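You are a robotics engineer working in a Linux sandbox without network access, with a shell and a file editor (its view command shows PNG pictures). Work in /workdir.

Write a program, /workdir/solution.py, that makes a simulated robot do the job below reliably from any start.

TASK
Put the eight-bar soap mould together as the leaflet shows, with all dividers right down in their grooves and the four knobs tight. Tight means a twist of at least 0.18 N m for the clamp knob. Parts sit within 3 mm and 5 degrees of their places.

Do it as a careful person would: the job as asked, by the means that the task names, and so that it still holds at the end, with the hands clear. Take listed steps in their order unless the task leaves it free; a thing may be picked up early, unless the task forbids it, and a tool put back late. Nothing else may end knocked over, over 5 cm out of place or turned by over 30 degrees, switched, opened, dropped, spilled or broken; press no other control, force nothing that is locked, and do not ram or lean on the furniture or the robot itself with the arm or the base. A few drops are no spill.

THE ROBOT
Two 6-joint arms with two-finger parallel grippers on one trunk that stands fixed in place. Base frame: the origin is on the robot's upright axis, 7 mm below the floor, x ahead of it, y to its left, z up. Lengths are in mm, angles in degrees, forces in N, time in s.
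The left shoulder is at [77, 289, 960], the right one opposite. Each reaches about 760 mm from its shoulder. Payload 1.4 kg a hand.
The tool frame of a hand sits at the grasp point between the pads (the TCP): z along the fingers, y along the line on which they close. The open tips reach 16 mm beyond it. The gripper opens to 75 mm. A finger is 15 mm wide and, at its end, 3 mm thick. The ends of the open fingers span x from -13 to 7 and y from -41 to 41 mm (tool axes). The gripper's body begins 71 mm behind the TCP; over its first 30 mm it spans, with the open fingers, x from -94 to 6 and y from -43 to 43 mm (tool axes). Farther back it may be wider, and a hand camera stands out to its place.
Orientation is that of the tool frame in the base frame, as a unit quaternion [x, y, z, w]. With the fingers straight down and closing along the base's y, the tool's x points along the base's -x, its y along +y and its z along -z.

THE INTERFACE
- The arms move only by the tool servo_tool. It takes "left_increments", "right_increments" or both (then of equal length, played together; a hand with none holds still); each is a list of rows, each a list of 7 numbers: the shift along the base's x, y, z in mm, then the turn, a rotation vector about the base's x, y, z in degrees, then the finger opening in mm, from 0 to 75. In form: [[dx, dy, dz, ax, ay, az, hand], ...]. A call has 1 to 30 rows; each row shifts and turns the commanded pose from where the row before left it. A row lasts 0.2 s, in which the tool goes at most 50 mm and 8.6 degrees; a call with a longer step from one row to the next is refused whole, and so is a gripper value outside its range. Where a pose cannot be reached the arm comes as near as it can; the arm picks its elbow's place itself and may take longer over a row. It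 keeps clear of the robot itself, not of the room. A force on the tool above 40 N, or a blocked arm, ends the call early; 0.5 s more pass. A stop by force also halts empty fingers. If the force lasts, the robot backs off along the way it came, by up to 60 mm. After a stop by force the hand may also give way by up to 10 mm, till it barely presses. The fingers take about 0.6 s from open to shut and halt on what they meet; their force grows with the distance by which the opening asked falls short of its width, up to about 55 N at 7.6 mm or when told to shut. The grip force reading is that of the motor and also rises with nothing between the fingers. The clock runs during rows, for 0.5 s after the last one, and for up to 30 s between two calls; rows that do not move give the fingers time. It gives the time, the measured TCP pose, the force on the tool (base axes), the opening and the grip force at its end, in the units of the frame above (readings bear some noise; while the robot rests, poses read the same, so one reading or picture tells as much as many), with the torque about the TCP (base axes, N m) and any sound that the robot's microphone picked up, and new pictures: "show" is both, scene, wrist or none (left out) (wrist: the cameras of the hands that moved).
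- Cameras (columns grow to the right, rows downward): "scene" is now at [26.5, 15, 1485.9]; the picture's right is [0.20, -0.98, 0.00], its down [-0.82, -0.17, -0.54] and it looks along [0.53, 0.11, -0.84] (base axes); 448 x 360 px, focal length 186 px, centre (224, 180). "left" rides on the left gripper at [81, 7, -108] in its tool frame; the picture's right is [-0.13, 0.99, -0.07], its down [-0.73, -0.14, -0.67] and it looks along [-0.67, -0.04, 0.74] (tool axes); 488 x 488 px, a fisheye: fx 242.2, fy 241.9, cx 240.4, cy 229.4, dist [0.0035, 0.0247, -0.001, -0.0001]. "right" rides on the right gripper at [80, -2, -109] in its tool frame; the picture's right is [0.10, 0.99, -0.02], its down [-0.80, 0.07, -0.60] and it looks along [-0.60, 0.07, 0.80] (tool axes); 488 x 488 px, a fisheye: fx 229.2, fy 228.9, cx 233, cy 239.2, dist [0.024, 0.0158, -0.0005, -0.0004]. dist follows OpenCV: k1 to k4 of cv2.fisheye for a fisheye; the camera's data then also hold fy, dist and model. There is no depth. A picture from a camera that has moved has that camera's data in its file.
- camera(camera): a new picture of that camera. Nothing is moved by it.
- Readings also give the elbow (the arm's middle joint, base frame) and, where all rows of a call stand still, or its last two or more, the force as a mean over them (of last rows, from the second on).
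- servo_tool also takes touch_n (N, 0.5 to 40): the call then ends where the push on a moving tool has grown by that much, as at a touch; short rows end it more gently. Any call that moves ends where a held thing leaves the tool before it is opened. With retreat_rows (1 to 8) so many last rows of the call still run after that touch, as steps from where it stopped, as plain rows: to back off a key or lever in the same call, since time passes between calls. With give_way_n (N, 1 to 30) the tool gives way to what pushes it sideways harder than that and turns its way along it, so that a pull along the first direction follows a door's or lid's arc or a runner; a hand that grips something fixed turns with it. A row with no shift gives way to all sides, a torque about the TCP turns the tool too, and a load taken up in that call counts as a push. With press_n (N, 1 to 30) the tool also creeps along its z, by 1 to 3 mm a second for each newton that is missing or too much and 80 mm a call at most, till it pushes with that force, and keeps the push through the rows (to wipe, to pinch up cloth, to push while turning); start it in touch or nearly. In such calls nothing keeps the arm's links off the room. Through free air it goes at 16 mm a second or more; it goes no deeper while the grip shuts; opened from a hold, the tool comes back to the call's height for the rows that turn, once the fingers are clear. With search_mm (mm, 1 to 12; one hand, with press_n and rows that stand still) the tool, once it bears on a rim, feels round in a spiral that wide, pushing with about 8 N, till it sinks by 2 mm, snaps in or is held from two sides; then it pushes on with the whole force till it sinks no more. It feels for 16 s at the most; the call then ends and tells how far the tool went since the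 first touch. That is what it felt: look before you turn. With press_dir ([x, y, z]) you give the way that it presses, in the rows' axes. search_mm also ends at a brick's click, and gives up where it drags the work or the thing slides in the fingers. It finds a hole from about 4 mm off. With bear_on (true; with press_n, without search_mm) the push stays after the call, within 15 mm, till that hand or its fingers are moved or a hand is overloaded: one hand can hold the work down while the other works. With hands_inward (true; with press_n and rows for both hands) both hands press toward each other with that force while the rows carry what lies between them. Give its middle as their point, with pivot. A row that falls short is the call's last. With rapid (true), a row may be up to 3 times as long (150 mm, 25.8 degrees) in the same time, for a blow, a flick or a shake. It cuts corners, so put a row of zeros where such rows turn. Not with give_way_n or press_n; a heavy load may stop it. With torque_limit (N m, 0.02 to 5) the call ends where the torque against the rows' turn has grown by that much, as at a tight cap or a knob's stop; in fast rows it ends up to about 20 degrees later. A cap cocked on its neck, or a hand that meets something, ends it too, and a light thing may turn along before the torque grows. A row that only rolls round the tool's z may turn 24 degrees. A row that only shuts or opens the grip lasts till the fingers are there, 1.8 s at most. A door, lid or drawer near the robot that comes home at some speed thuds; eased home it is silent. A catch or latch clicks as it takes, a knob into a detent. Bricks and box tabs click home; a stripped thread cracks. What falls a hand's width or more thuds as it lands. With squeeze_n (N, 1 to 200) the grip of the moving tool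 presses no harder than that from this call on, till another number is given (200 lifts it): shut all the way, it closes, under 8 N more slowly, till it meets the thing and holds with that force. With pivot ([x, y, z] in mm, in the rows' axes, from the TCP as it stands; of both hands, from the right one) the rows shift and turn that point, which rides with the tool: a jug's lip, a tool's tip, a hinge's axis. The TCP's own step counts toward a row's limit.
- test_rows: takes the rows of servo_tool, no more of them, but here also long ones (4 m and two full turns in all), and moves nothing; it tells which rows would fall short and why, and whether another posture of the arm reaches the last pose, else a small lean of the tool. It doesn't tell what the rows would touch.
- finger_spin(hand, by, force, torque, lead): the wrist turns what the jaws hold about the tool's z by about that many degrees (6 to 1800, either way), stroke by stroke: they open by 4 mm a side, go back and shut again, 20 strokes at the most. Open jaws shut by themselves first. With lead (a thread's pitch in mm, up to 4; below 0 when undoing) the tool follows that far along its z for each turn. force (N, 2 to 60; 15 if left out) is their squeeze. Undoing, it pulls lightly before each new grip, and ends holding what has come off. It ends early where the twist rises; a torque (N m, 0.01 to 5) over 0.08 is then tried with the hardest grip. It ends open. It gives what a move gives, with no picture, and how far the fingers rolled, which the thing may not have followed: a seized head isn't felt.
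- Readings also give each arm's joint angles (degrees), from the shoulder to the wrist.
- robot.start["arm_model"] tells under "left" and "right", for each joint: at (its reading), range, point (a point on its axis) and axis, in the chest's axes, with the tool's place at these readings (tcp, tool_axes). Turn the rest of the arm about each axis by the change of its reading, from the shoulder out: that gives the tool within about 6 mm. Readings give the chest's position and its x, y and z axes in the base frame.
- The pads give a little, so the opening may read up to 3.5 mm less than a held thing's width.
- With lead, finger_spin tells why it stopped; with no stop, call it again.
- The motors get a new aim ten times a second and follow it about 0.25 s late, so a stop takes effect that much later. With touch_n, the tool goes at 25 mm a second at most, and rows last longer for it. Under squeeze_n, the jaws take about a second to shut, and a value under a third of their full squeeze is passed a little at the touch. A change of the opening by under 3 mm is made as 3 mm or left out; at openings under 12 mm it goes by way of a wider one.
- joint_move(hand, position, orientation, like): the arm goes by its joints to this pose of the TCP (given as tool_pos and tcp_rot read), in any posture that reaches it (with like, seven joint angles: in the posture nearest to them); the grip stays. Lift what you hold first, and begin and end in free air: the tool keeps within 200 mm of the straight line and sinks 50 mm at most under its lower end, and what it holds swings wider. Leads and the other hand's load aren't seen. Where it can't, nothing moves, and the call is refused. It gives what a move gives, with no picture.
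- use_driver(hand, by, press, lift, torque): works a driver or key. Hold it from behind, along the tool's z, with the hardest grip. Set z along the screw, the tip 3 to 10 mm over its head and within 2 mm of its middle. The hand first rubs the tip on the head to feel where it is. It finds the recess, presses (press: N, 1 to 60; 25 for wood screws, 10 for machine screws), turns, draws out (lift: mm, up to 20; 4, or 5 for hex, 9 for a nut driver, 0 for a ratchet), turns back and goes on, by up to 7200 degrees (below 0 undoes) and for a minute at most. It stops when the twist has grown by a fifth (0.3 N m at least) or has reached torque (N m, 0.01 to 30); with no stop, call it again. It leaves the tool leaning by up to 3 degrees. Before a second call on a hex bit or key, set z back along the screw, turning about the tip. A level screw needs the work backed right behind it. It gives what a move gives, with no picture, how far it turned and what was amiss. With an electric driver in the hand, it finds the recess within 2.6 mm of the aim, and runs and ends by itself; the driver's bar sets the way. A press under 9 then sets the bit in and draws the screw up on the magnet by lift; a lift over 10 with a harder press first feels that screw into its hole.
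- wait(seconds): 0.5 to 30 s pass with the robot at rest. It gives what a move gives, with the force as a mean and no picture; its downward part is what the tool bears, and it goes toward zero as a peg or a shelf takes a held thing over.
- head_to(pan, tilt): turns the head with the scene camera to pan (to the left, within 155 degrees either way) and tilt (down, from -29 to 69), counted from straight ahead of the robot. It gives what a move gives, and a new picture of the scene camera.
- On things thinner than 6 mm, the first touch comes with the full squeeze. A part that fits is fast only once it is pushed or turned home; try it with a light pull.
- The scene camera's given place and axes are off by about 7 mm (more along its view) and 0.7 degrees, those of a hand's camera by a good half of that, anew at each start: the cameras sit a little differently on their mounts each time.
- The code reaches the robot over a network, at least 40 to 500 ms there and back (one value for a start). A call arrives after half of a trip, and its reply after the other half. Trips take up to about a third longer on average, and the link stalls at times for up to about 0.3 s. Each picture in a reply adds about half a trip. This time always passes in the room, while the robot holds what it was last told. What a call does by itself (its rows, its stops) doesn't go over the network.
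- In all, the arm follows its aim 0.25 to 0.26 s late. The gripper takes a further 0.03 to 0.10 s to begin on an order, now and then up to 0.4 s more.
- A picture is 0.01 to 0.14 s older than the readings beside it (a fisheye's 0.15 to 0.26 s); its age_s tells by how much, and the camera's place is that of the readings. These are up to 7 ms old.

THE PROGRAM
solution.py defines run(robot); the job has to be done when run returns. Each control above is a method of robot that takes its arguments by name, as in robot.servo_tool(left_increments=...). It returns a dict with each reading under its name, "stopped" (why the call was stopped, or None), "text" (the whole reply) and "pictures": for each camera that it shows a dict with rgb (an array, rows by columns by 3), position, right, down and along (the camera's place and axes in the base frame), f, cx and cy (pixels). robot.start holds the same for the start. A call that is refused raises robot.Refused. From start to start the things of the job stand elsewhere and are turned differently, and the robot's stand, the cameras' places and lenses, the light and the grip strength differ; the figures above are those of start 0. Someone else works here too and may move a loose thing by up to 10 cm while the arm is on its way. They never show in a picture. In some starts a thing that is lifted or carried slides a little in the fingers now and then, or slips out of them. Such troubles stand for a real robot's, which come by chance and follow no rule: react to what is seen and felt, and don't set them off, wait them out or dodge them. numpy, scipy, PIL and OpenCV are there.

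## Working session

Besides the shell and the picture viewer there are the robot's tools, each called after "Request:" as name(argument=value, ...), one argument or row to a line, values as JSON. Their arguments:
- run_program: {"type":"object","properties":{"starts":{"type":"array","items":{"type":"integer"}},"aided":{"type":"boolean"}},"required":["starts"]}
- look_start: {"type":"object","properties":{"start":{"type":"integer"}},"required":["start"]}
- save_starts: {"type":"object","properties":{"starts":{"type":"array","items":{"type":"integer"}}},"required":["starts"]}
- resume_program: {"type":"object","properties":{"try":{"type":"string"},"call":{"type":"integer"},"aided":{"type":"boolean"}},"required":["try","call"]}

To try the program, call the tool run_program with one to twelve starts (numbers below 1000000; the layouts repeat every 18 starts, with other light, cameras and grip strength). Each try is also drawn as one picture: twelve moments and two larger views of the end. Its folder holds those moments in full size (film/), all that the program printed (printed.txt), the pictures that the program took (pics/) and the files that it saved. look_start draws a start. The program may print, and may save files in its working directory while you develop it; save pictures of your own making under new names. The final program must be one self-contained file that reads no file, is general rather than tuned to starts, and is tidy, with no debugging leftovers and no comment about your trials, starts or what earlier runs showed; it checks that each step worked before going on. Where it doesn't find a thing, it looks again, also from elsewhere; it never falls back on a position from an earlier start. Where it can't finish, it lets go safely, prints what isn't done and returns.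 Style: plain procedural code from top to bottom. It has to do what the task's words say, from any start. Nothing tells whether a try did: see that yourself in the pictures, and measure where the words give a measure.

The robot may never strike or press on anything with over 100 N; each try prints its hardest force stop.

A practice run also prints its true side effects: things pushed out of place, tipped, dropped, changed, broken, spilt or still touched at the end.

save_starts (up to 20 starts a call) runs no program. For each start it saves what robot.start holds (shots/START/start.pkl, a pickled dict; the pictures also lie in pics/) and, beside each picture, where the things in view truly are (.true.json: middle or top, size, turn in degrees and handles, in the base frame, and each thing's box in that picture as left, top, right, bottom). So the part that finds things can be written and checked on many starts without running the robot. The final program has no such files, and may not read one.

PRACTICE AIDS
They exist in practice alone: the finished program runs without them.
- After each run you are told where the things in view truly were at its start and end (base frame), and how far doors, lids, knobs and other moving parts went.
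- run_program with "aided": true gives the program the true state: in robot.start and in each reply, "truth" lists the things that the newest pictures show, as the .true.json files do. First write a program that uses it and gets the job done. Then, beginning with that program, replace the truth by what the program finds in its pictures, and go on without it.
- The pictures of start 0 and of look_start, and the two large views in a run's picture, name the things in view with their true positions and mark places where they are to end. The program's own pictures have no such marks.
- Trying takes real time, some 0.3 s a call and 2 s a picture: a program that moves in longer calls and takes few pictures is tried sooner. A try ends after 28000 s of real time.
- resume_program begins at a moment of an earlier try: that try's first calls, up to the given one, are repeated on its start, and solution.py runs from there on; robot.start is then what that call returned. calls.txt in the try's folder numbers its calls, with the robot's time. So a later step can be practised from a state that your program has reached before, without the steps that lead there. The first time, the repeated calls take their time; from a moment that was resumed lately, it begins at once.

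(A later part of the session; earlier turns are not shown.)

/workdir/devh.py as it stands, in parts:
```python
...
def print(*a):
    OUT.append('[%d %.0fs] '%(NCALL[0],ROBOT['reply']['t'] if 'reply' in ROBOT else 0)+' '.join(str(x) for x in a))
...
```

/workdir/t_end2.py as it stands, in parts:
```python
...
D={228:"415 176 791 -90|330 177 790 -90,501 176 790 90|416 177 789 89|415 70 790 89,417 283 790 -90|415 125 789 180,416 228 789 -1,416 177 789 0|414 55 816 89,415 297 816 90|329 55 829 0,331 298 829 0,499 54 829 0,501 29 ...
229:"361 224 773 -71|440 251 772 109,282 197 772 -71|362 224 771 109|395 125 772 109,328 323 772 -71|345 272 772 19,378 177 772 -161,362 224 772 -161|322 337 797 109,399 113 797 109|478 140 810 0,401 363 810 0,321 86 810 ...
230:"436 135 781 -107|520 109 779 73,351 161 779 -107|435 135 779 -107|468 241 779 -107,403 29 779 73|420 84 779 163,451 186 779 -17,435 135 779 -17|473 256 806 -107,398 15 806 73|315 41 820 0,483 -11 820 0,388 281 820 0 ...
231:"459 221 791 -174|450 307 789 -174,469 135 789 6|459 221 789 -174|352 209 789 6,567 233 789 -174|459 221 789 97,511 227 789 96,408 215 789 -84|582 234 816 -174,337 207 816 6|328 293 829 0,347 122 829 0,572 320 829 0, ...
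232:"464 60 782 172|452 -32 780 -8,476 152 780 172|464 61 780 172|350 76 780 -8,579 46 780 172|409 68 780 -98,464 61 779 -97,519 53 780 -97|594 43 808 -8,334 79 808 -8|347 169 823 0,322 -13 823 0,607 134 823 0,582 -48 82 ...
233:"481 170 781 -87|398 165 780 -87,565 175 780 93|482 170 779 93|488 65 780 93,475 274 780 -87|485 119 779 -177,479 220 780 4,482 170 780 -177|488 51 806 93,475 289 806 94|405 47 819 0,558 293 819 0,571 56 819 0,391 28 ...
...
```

View /workdir/tmp/a.png

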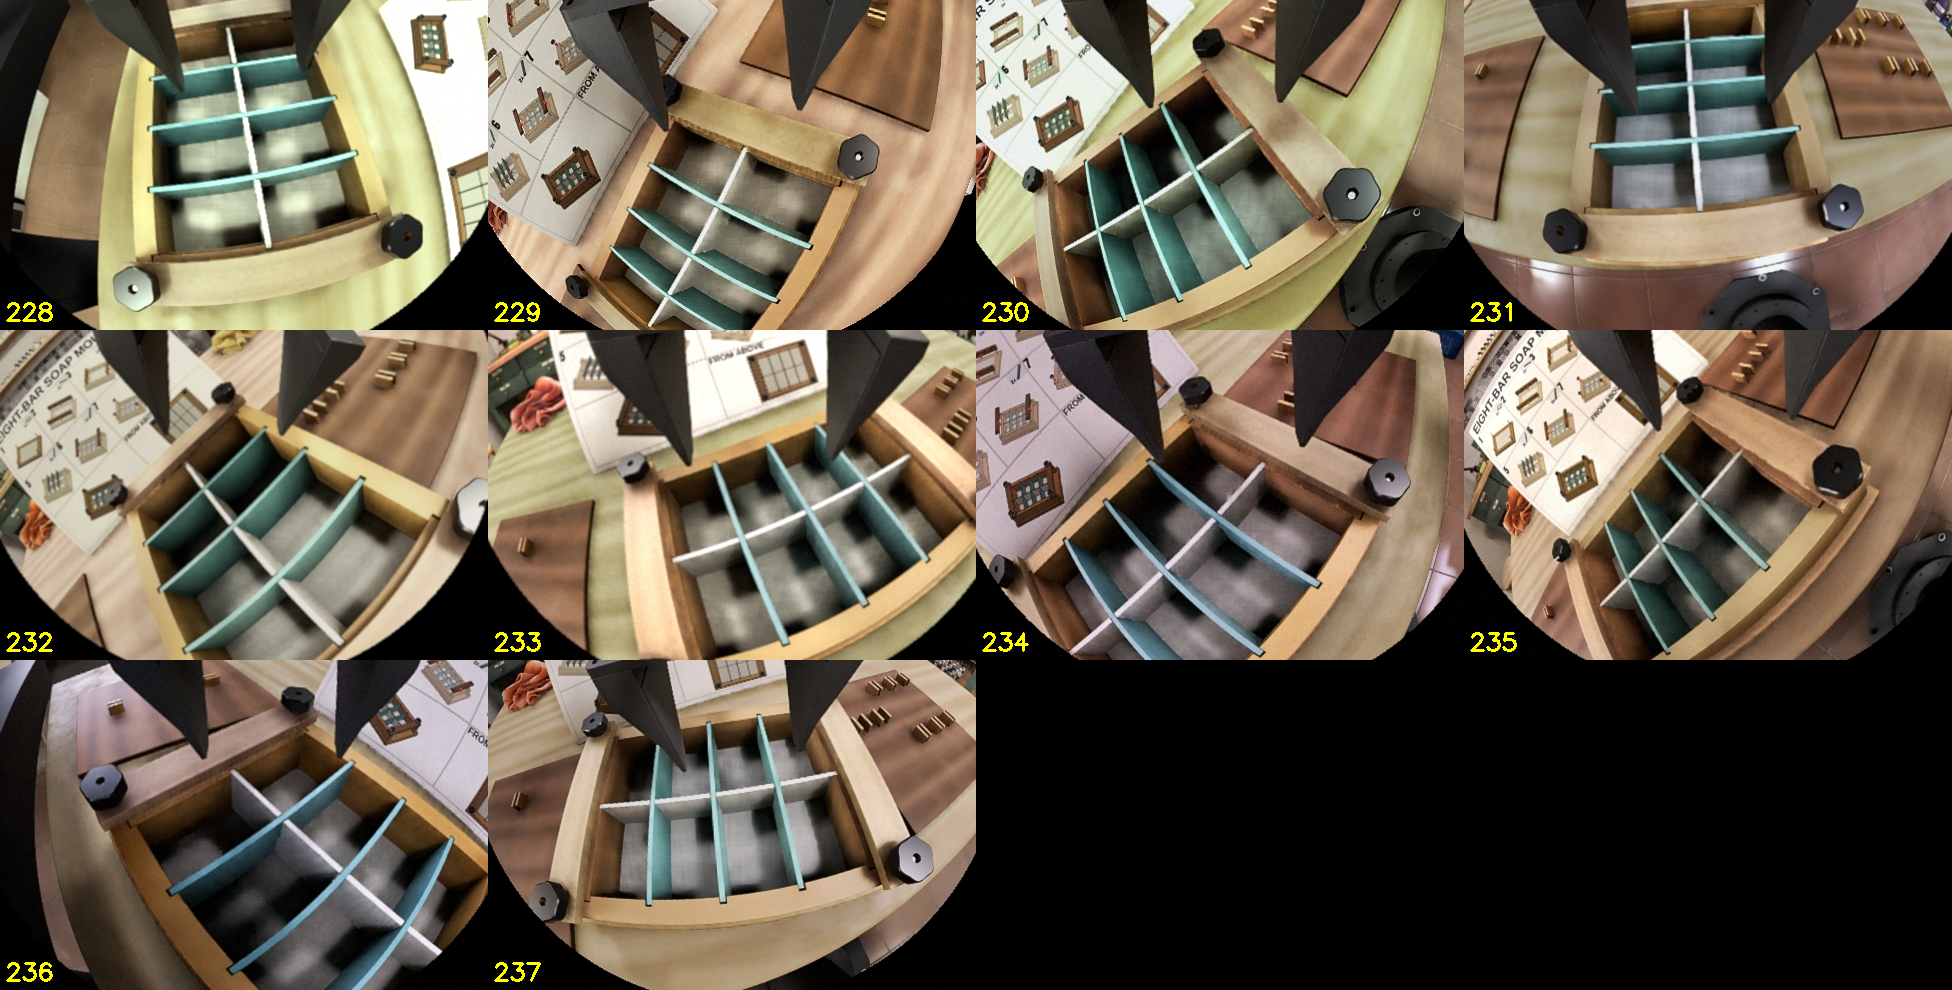

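Request:
run_program(
  starts=[220,221,222,223,224,225,226,227],
)

```text
start 220: the program ran to its end; ended at 2347 s after 1015 calls; force stops 0; side effects: none; picture: runs/034_start220/film.png
truly, at the start (base frame, mm): mould base middle [456.0, -63.0, 780.0], turned -114.0 degrees; grooved side middle [485.0, 214.0, 766.0], turned 167.0 degrees; clamp bar middle [499.0, 360.0, 749.0], turned 77.0 degrees; grooved side middle [474.0, 173.0, 766.0], turned 166.0 degrees; clamp bar middle [505.0, 297.0, 749.0], turned 76.0 degrees; long divider middle [495.0, 256.0, 766.0], turned 166.0 degrees; end board middle [416.0, -276.0, 766.0], turned 87.0 degrees; end board middle [400.0, -336.0, 766.0], turned 85.0 degrees; cross divider middle [404.0, -367.0, 766.0], turned 173.0 degrees; cross divider middle [393.0, -421.0, 766.0], turned 175.0 degrees; cross divider middle [376.0, -438.0, 766.0], turned 173.0 degrees; clamp knob middle [280.0, -284.0, 753.0], turned 31.0 degrees; clamp knob middle [265.0, -326.0, 753.0], turned -117.0 degrees; clamp knob middle [259.0, -397.0, 753.0], turned -115.0 degrees; clamp knob middle [240.0, -460.0, 753.0], turned -13.0 degrees; short parts board middle [367.0, -375.0, 748.0], turned -95.0 degrees
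truly, at the end (base frame, mm): mould base middle [417.0, -42.0, 780.0], turned -102.0 degrees; grooved side middle [504.0, -61.0, 778.0], turned 78.0 degrees; clamp bar middle [392.0, -165.0, 805.0], turned 78.0 degrees; grooved side middle [330.0, -25.0, 778.0], turned -102.0 degrees; clamp bar middle [443.0, 81.0, 805.0], turned 78.0 degrees; long divider middle [417.0, -43.0, 778.0], turned 78.0 degrees; end board middle [394.0, -152.0, 778.0], turned 78.0 degrees; end board middle [440.0, 65.0, 778.0], turned -102.0 degrees; cross divider middle [417.0, -43.0, 778.0], turned 168.0 degrees; cross divider middle [428.0, 9.0, 778.0], turned 168.0 degrees; cross divider middle [406.0, -95.0, 778.0], turned 168.0 degrees; clamp knob middle [478.0, -184.0, 819.0], turned -158.0 degrees; clamp knob middle [357.0, 99.0, 819.0], turned -84.0 degrees; clamp knob middle [530.0, 63.0, 819.0], turned 120.0 degrees; clamp knob middle [305.0, -147.0, 819.0], turned 141.0 degrees; short parts board middle [367.0, -376.0, 748.0], turned -95.0 degrees

start 221: the program ran to its end; ended at 2323 s after 1008 calls; force stops 0; side effects: none; picture: runs/034_start221/film.png
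truly, at the start (base frame, mm): mould base middle [471.0, 150.0, 774.0], turned -91.0 degrees; grooved side middle [441.0, 413.0, 761.0], turned 169.0 degrees; clamp bar middle [404.0, 575.0, 743.0], turned -106.0 degrees; grooved side middle [440.0, 364.0, 761.0], turned 166.0 degrees; clamp bar middle [444.0, 504.0, 743.0], turned 85.0 degrees; long divider middle [449.0, 455.0, 760.0], turned 169.0 degrees; end board middle [490.0, -78.0, 761.0], turned 93.0 degrees; end board middle [552.0, -27.0, 753.0], turned -89.0 degrees; cross divider middle [508.0, -144.0, 760.0], turned -170.0 degrees; cross divider middle [497.0, -206.0, 760.0], turned -177.0 degrees; cross divider middle [500.0, -248.0, 760.0], turned -177.0 degrees; clamp knob middle [346.0, -98.0, 747.0], turned 36.0 degrees; clamp knob middle [438.0, -123.0, 747.0], turned 136.0 degrees; clamp knob middle [348.0, -143.0, 747.0], turned -5.0 degrees; clamp knob middle [381.0, -281.0, 747.0], turned -120.0 degrees; long parts board middle [449.0, 456.0, 742.0], turned -101.0 degrees
truly, at the end (base frame, mm): mould base middle [427.0, 169.0, 774.0], turned -95.0 degrees; grooved side middle [515.0, 161.0, 772.0], turned 85.0 degrees; clamp bar middle [436.0, 295.0, 799.0], turned -95.0 degrees; grooved side middle [338.0, 177.0, 772.0], turned -95.0 degrees; clamp bar middle [416.0, 44.0, 799.0], turned 85.0 degrees; long divider middle [427.0, 169.0, 772.0], turned 85.0 degrees; end board middle [418.0, 59.0, 772.0], turned 85.0 degrees; end board middle [436.0, 279.0, 772.0], turned -95.0 degrees; cross divider middle [423.0, 116.0, 772.0], turned 175.0 degrees; cross divider middle [427.0, 169.0, 772.0], turned 175.0 degrees; cross divider middle [431.0, 222.0, 772.0], turned -5.0 degrees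; clamp knob middle [329.0, 52.0, 813.0], turned -39.0 degrees; clamp knob middle [504.0, 37.0, 813.0], turned -110.0 degrees; clamp knob middle [525.0, 287.0, 813.0], turned 96.0 degrees; clamp knob middle [349.0, 302.0, 813.0], turned 145.0 degrees; long parts board middle [449.0, 456.0, 742.0], turned -101.0 degrees

start 222: the program ran to its end; ended at 2479 s after 1101 calls; force stops 0; side effects: none; picture: runs/034_start222/film.png
truly, at the start (base frame, mm): mould base middle [475.0, 10.0, 780.0], turned -98.0 degrees; grooved side middle [492.0, 264.0, 766.0], turned 172.0 degrees; clamp bar middle [510.0, 418.0, 747.0], turned 76.0 degrees; grooved side middle [494.0, 210.0, 766.0], turned 167.0 degrees; clamp bar middle [514.0, 357.0, 747.0], turned 82.0 degrees; long divider middle [499.0, 309.0, 765.0], turned 172.0 degrees; end board middle [447.0, -197.0, 766.0], turned 82.0 degrees; end board middle [440.0, -243.0, 766.0], turned 82.0 degrees; cross divider middle [434.0, -288.0, 765.0], turned 172.0 degrees; cross divider middle [416.0, -315.0, 765.0], turned 170.0 degrees; cross divider middle [412.0, -362.0, 765.0], turned 175.0 degrees; clamp knob middle [321.0, -190.0, 751.0], turned 20.0 degrees; clamp knob middle [298.0, -244.0, 751.0], turned -95.0 degrees; clamp knob middle [292.0, -313.0, 751.0], turned -96.0 degrees; clamp knob middle [263.0, -359.0, 751.0], turned -166.0 degrees; short parts board middle [403.0, -282.0, 746.0], turned -98.0 degrees
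truly, at the end (base frame, mm): mould base middle [443.0, 6.0, 780.0], turned -92.0 degrees; grooved side middle [348.0, 9.0, 778.0], turned -92.0 degrees; clamp bar middle [438.0, -130.0, 808.0], turned 88.0 degrees; grooved side middle [538.0, 2.0, 778.0], turned 88.0 degrees; clamp bar middle [448.0, 141.0, 808.0], turned 88.0 degrees; long divider middle [444.0, 6.0, 778.0], turned 88.0 degrees; end board middle [448.0, 125.0, 778.0], turned -92.0 degrees; end board middle [439.0, -113.0, 778.0], turned 88.0 degrees; cross divider middle [443.0, 6.0, 778.0], turned 178.0 degrees; cross divider middle [441.0, -52.0, 778.0], turned 178.0 degrees; cross divider middle [446.0, 63.0, 778.0], turned 178.0 degrees; clamp knob middle [343.0, -125.0, 822.0], turned -97.0 degrees; clamp knob middle [354.0, 144.0, 822.0], turned 105.0 degrees; clamp knob middle [532.0, -132.0, 822.0], turned -7.0 degrees; clamp knob middle [543.0, 137.0, 822.0], turned -30.0 degrees; short parts board middle [401.0, -283.0, 746.0], turned -98.0 degrees
Trouble: the knob is not where it was

start 223: the program ran to its end; ended at 2664 s after 1131 calls; force stops 0; side effects: none; picture: runs/034_start223/film.png
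truly, at the start (base frame, mm): mould base middle [377.0, 251.0, 791.0], turned -74.0 degrees; grooved side middle [297.0, 530.0, 778.0], turned 171.0 degrees; clamp bar middle [320.0, 662.0, 762.0], turned 79.0 degrees; grooved side middle [287.0, 496.0, 778.0], turned 169.0 degrees; clamp bar middle [311.0, 615.0, 762.0], turned 79.0 degrees; long divider middle [303.0, 576.0, 778.0], turned 169.0 degrees; end board middle [458.0, 91.0, 778.0], turned -75.0 degrees; end board middle [447.0, 38.0, 778.0], turned 115.0 degrees; cross divider middle [471.0, 7.0, 778.0], turned -167.0 degrees; cross divider middle [488.0, -35.0, 778.0], turned -163.0 degrees; cross divider middle [487.0, -95.0, 778.0], turned -168.0 degrees; clamp knob middle [353.0, 42.0, 766.0], turned -167.0 degrees; clamp knob middle [343.0, -24.0, 766.0], turned 137.0 degrees; clamp knob middle [371.0, -60.0, 766.0], turned 108.0 degrees; clamp knob middle [340.0, -149.0, 759.0], turned -62.0 degrees; long parts board middle [303.0, 577.0, 761.0], turned -101.0 degrees
truly, at the end (base frame, mm): mould base middle [375.0, 250.0, 791.0], turned -74.0 degrees; grooved side middle [457.0, 273.0, 790.0], turned 106.0 degrees; clamp bar middle [343.0, 365.0, 816.0], turned 106.0 degrees; grooved side middle [294.0, 226.0, 790.0], turned -74.0 degrees; clamp bar middle [408.0, 135.0, 816.0], turned 106.0 degrees; long divider middle [376.0, 250.0, 789.0], turned 106.0 degrees; end board middle [347.0, 350.0, 790.0], turned -74.0 degrees; end board middle [404.0, 148.0, 790.0], turned 106.0 degrees; cross divider middle [389.0, 201.0, 789.0], turned -164.0 degrees; cross divider middle [376.0, 250.0, 789.0], turned -164.0 degrees; cross divider middle [362.0, 298.0, 789.0], turned -164.0 degrees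; clamp knob middle [423.0, 388.0, 829.0], turned -159.0 degrees; clamp knob middle [488.0, 158.0, 829.0], turned 40.0 degrees; clamp knob middle [327.0, 112.0, 829.0], turned -174.0 degrees; clamp knob middle [262.0, 342.0, 829.0], turned -65.0 degrees; long parts board middle [303.0, 577.0, 761.0], turned -101.0 degrees
Trouble: the fingers did not get round the knob 2
Trouble: the knob is not to be seen on its stud

start 224: the program ran to its end; ended at 2509 s after 1042 calls; force stops 0; side effects: none; picture: runs/034_start224/film.png
truly, at the start (base frame, mm): mould base middle [511.0, 107.0, 786.0], turned -98.0 degrees; grooved side middle [493.0, 386.0, 772.0], turned 172.0 degrees; clamp bar middle [510.0, 535.0, 754.0], turned 91.0 degrees; grooved side middle [487.0, 342.0, 772.0], turned 172.0 degrees; clamp bar middle [518.0, 467.0, 754.0], turned 79.0 degrees; long divider middle [499.0, 429.0, 772.0], turned 172.0 degrees; end board middle [469.0, -104.0, 772.0], turned 81.0 degrees; end board middle [462.0, -147.0, 772.0], turned 81.0 degrees; cross divider middle [455.0, -191.0, 772.0], turned 171.0 degrees; cross divider middle [449.0, -234.0, 772.0], turned 171.0 degrees; cross divider middle [442.0, -278.0, 772.0], turned -24.0 degrees; clamp knob middle [313.0, -77.0, 759.0], turned 120.0 degrees; clamp knob middle [340.0, -117.0, 759.0], turned -86.0 degrees; clamp knob middle [304.0, -217.0, 759.0], turned -164.0 degrees; clamp knob middle [303.0, -260.0, 759.0], turned 107.0 degrees; short parts board middle [425.0, -185.0, 753.0], turned -99.0 degrees
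truly, at the end (base frame, mm): mould base middle [441.0, 110.0, 786.0], turned -97.0 degrees; grooved side middle [532.0, 98.0, 785.0], turned 83.0 degrees; clamp bar middle [457.0, 240.0, 813.0], turned 83.0 degrees; grooved side middle [350.0, 122.0, 785.0], turned -97.0 degrees; clamp bar middle [424.0, -18.0, 813.0], turned 83.0 degrees; long divider middle [441.0, 110.0, 784.0], turned 83.0 degrees; end board middle [427.0, -3.0, 785.0], turned 83.0 degrees; end board middle [456.0, 223.0, 785.0], turned -98.0 degrees; cross divider middle [434.0, 55.0, 784.0], turned 172.0 degrees; cross divider middle [441.0, 110.0, 784.0], turned 172.0 degrees; cross divider middle [448.0, 165.0, 784.0], turned 172.0 degrees; clamp knob middle [367.0, 251.0, 827.0], turned -140.0 degrees; clamp knob middle [334.0, -7.0, 827.0], turned 145.0 degrees; clamp knob middle [548.0, 228.0, 827.0], turned 12.0 degrees; clamp knob middle [514.0, -30.0, 827.0], turned -129.0 degrees; long parts board middle [500.0, 430.0, 753.0], turned -98.0 degrees

start 225: the program ran to its end; ended at 2534 s after 1051 calls; force stops 0; side effects: none; picture: runs/034_start225/film.png
truly, at the start (base frame, mm): mould base middle [458.0, 121.0, 787.0], turned -178.0 degrees; grooved side middle [447.0, 370.0, 773.0], turned -176.0 degrees; clamp bar middle [424.0, 528.0, 756.0], turned 83.0 degrees; grooved side middle [462.0, 322.0, 773.0], turned -2.0 degrees; clamp bar middle [441.0, 456.0, 756.0], turned 94.0 degrees; long divider middle [444.0, 413.0, 773.0], turned -176.0 degrees; end board middle [516.0, -100.0, 773.0], turned 98.0 degrees; end board middle [522.0, -143.0, 773.0], turned 98.0 degrees; cross divider middle [528.0, -186.0, 773.0], turned -157.0 degrees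; cross divider middle [535.0, -229.0, 773.0], turned -172.0 degrees; cross divider middle [541.0, -254.0, 773.0], turned -170.0 degrees; clamp knob middle [388.0, -134.0, 760.0], turned 146.0 degrees; clamp knob middle [404.0, -183.0, 760.0], turned -137.0 degrees; clamp knob middle [418.0, -225.0, 760.0], turned -145.0 degrees; clamp knob middle [402.0, -271.0, 760.0], turned -12.0 degrees; long parts board middle [444.0, 414.0, 755.0], turned -86.0 degrees
truly, at the end (base frame, mm): mould base middle [438.0, 133.0, 787.0], turned -176.0 degrees; grooved side middle [431.0, 223.0, 785.0], turned -176.0 degrees; clamp bar middle [566.0, 143.0, 813.0], turned -176.0 degrees; grooved side middle [445.0, 43.0, 785.0], turned 4.0 degrees; clamp bar middle [310.0, 124.0, 813.0], turned 4.0 degrees; long divider middle [438.0, 133.0, 785.0], turned -176.0 degrees; end board middle [326.0, 125.0, 785.0], turned 4.0 degrees; end board middle [550.0, 141.0, 785.0], turned -176.0 degrees; cross divider middle [384.0, 129.0, 785.0], turned -86.0 degrees; cross divider middle [492.0, 137.0, 785.0], turned -86.0 degrees; cross divider middle [438.0, 133.0, 785.0], turned -86.0 degrees; clamp knob middle [316.0, 35.0, 827.0], turned 19.0 degrees; clamp knob middle [572.0, 53.0, 827.0], turned 135.0 degrees; clamp knob middle [304.0, 214.0, 827.0], turned 120.0 degrees; clamp knob middle [560.0, 232.0, 827.0], turned 40.0 degrees; long parts board middle [444.0, 414.0, 755.0], turned -86.0 degrees
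Trouble: the knob is not where it was

start 226: the program ran to its end; ended at 2310 s after 927 calls; force stops 0; side effects: none; picture: runs/034_start226/film.png
truly, at the start (base frame, mm): mould base middle [393.0, 152.0, 796.0], turned -7.0 degrees; grooved side middle [436.0, 398.0, 781.0], turned -175.0 degrees; clamp bar middle [356.0, 550.0, 762.0], turned -94.0 degrees; grooved side middle [442.0, 349.0, 781.0], turned 2.0 degrees; clamp bar middle [447.0, 492.0, 762.0], turned 84.0 degrees; long divider middle [431.0, 425.0, 781.0], turned -175.0 degrees; end board middle [471.0, -45.0, 781.0], turned 94.0 degrees; end board middle [475.0, -91.0, 781.0], turned 94.0 degrees; cross divider middle [478.0, -138.0, 781.0], turned -176.0 degrees; cross divider middle [476.0, -172.0, 781.0], turned -175.0 degrees; cross divider middle [498.0, -231.0, 781.0], turned -11.0 degrees; clamp knob middle [348.0, -48.0, 767.0], turned 21.0 degrees; clamp knob middle [327.0, -106.0, 767.0], turned -145.0 degrees; clamp knob middle [333.0, -171.0, 767.0], turned -92.0 degrees; clamp knob middle [340.0, -255.0, 767.0], turned -29.0 degrees; long parts board middle [426.0, 446.0, 761.0], turned -90.0 degrees
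truly, at the end (base frame, mm): mould base middle [393.0, 152.0, 796.0], turned -7.0 degrees; grooved side middle [406.0, 248.0, 794.0], turned 173.0 degrees; clamp bar middle [256.0, 171.0, 824.0], turned -7.0 degrees; grooved side middle [381.0, 56.0, 794.0], turned -7.0 degrees; clamp bar middle [530.0, 136.0, 824.0], turned -7.0 degrees; long divider middle [393.0, 152.0, 794.0], turned 173.0 degrees; end board middle [274.0, 168.0, 794.0], turned -7.0 degrees; end board middle [513.0, 137.0, 794.0], turned 173.0 degrees; cross divider middle [393.0, 152.0, 794.0], turned -98.0 degrees; cross divider middle [451.0, 145.0, 794.0], turned -97.0 degrees; cross divider middle [335.0, 160.0, 794.0], turned 82.0 degrees; clamp knob middle [269.0, 265.0, 839.0], turned 5.0 degrees; clamp knob middle [245.0, 74.0, 839.0], turned 137.0 degrees; clamp knob middle [542.0, 230.0, 839.0], turned -40.0 degrees; clamp knob middle [517.0, 39.0, 839.0], turned 12.0 degrees; long parts board middle [426.0, 446.0, 761.0], turned -90.0 degrees
Trouble: the arm was stopped on its way

start 227: the program ran to its end; ended at 2234 s after 1019 calls; force stops 0; side effects: none; picture: runs/034_start227/film.png
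truly, at the start (base frame, mm): mould base middle [489.0, 99.0, 795.0], turned -95.0 degrees; grooved side middle [501.0, 359.0, 780.0], turned 172.0 degrees; clamp bar middle [507.0, 526.0, 761.0], turned 81.0 degrees; grooved side middle [463.0, 297.0, 780.0], turned 179.0 degrees; clamp bar middle [484.0, 442.0, 761.0], turned -99.0 degrees; long divider middle [492.0, 405.0, 779.0], turned 172.0 degrees; end board middle [459.0, -118.0, 780.0], turned 80.0 degrees; end board middle [457.0, -186.0, 780.0], turned 83.0 degrees; cross divider middle [443.0, -209.0, 779.0], turned 170.0 degrees; cross divider middle [435.0, -255.0, 779.0], turned 170.0 degrees; cross divider middle [427.0, -300.0, 779.0], turned 170.0 degrees; clamp knob middle [310.0, -74.0, 765.0], turned 150.0 degrees; clamp knob middle [324.0, -137.0, 765.0], turned 121.0 degrees; clamp knob middle [326.0, -204.0, 765.0], turned -180.0 degrees; clamp knob middle [286.0, -252.0, 765.0], turned -39.0 degrees; short parts board middle [411.0, -203.0, 760.0], turned -100.0 degrees
truly, at the end (base frame, mm): mould base middle [430.0, 91.0, 795.0], turned -102.0 degrees; grooved side middle [524.0, 70.0, 793.0], turned 78.0 degrees; clamp bar middle [400.0, -43.0, 822.0], turned 78.0 degrees; grooved side middle [335.0, 110.0, 793.0], turned -102.0 degrees; clamp bar middle [458.0, 224.0, 822.0], turned -102.0 degrees; long divider middle [430.0, 90.0, 792.0], turned -102.0 degrees; end board middle [405.0, -27.0, 793.0], turned 78.0 degrees; end board middle [455.0, 207.0, 793.0], turned -102.0 degrees; cross divider middle [418.0, 33.0, 793.0], turned 168.0 degrees; cross divider middle [430.0, 90.0, 793.0], turned 168.0 degrees; cross divider middle [442.0, 147.0, 792.0], turned -12.0 degrees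; clamp knob middle [308.0, -23.0, 837.0], turned -164.0 degrees; clamp knob middle [365.0, 244.0, 837.0], turned 176.0 degrees; clamp knob middle [552.0, 204.0, 837.0], turned 120.0 degrees; clamp knob middle [495.0, -63.0, 837.0], turned -145.0 degrees; long parts board middle [492.0, 406.0, 760.0], turned -98.0 degrees
```

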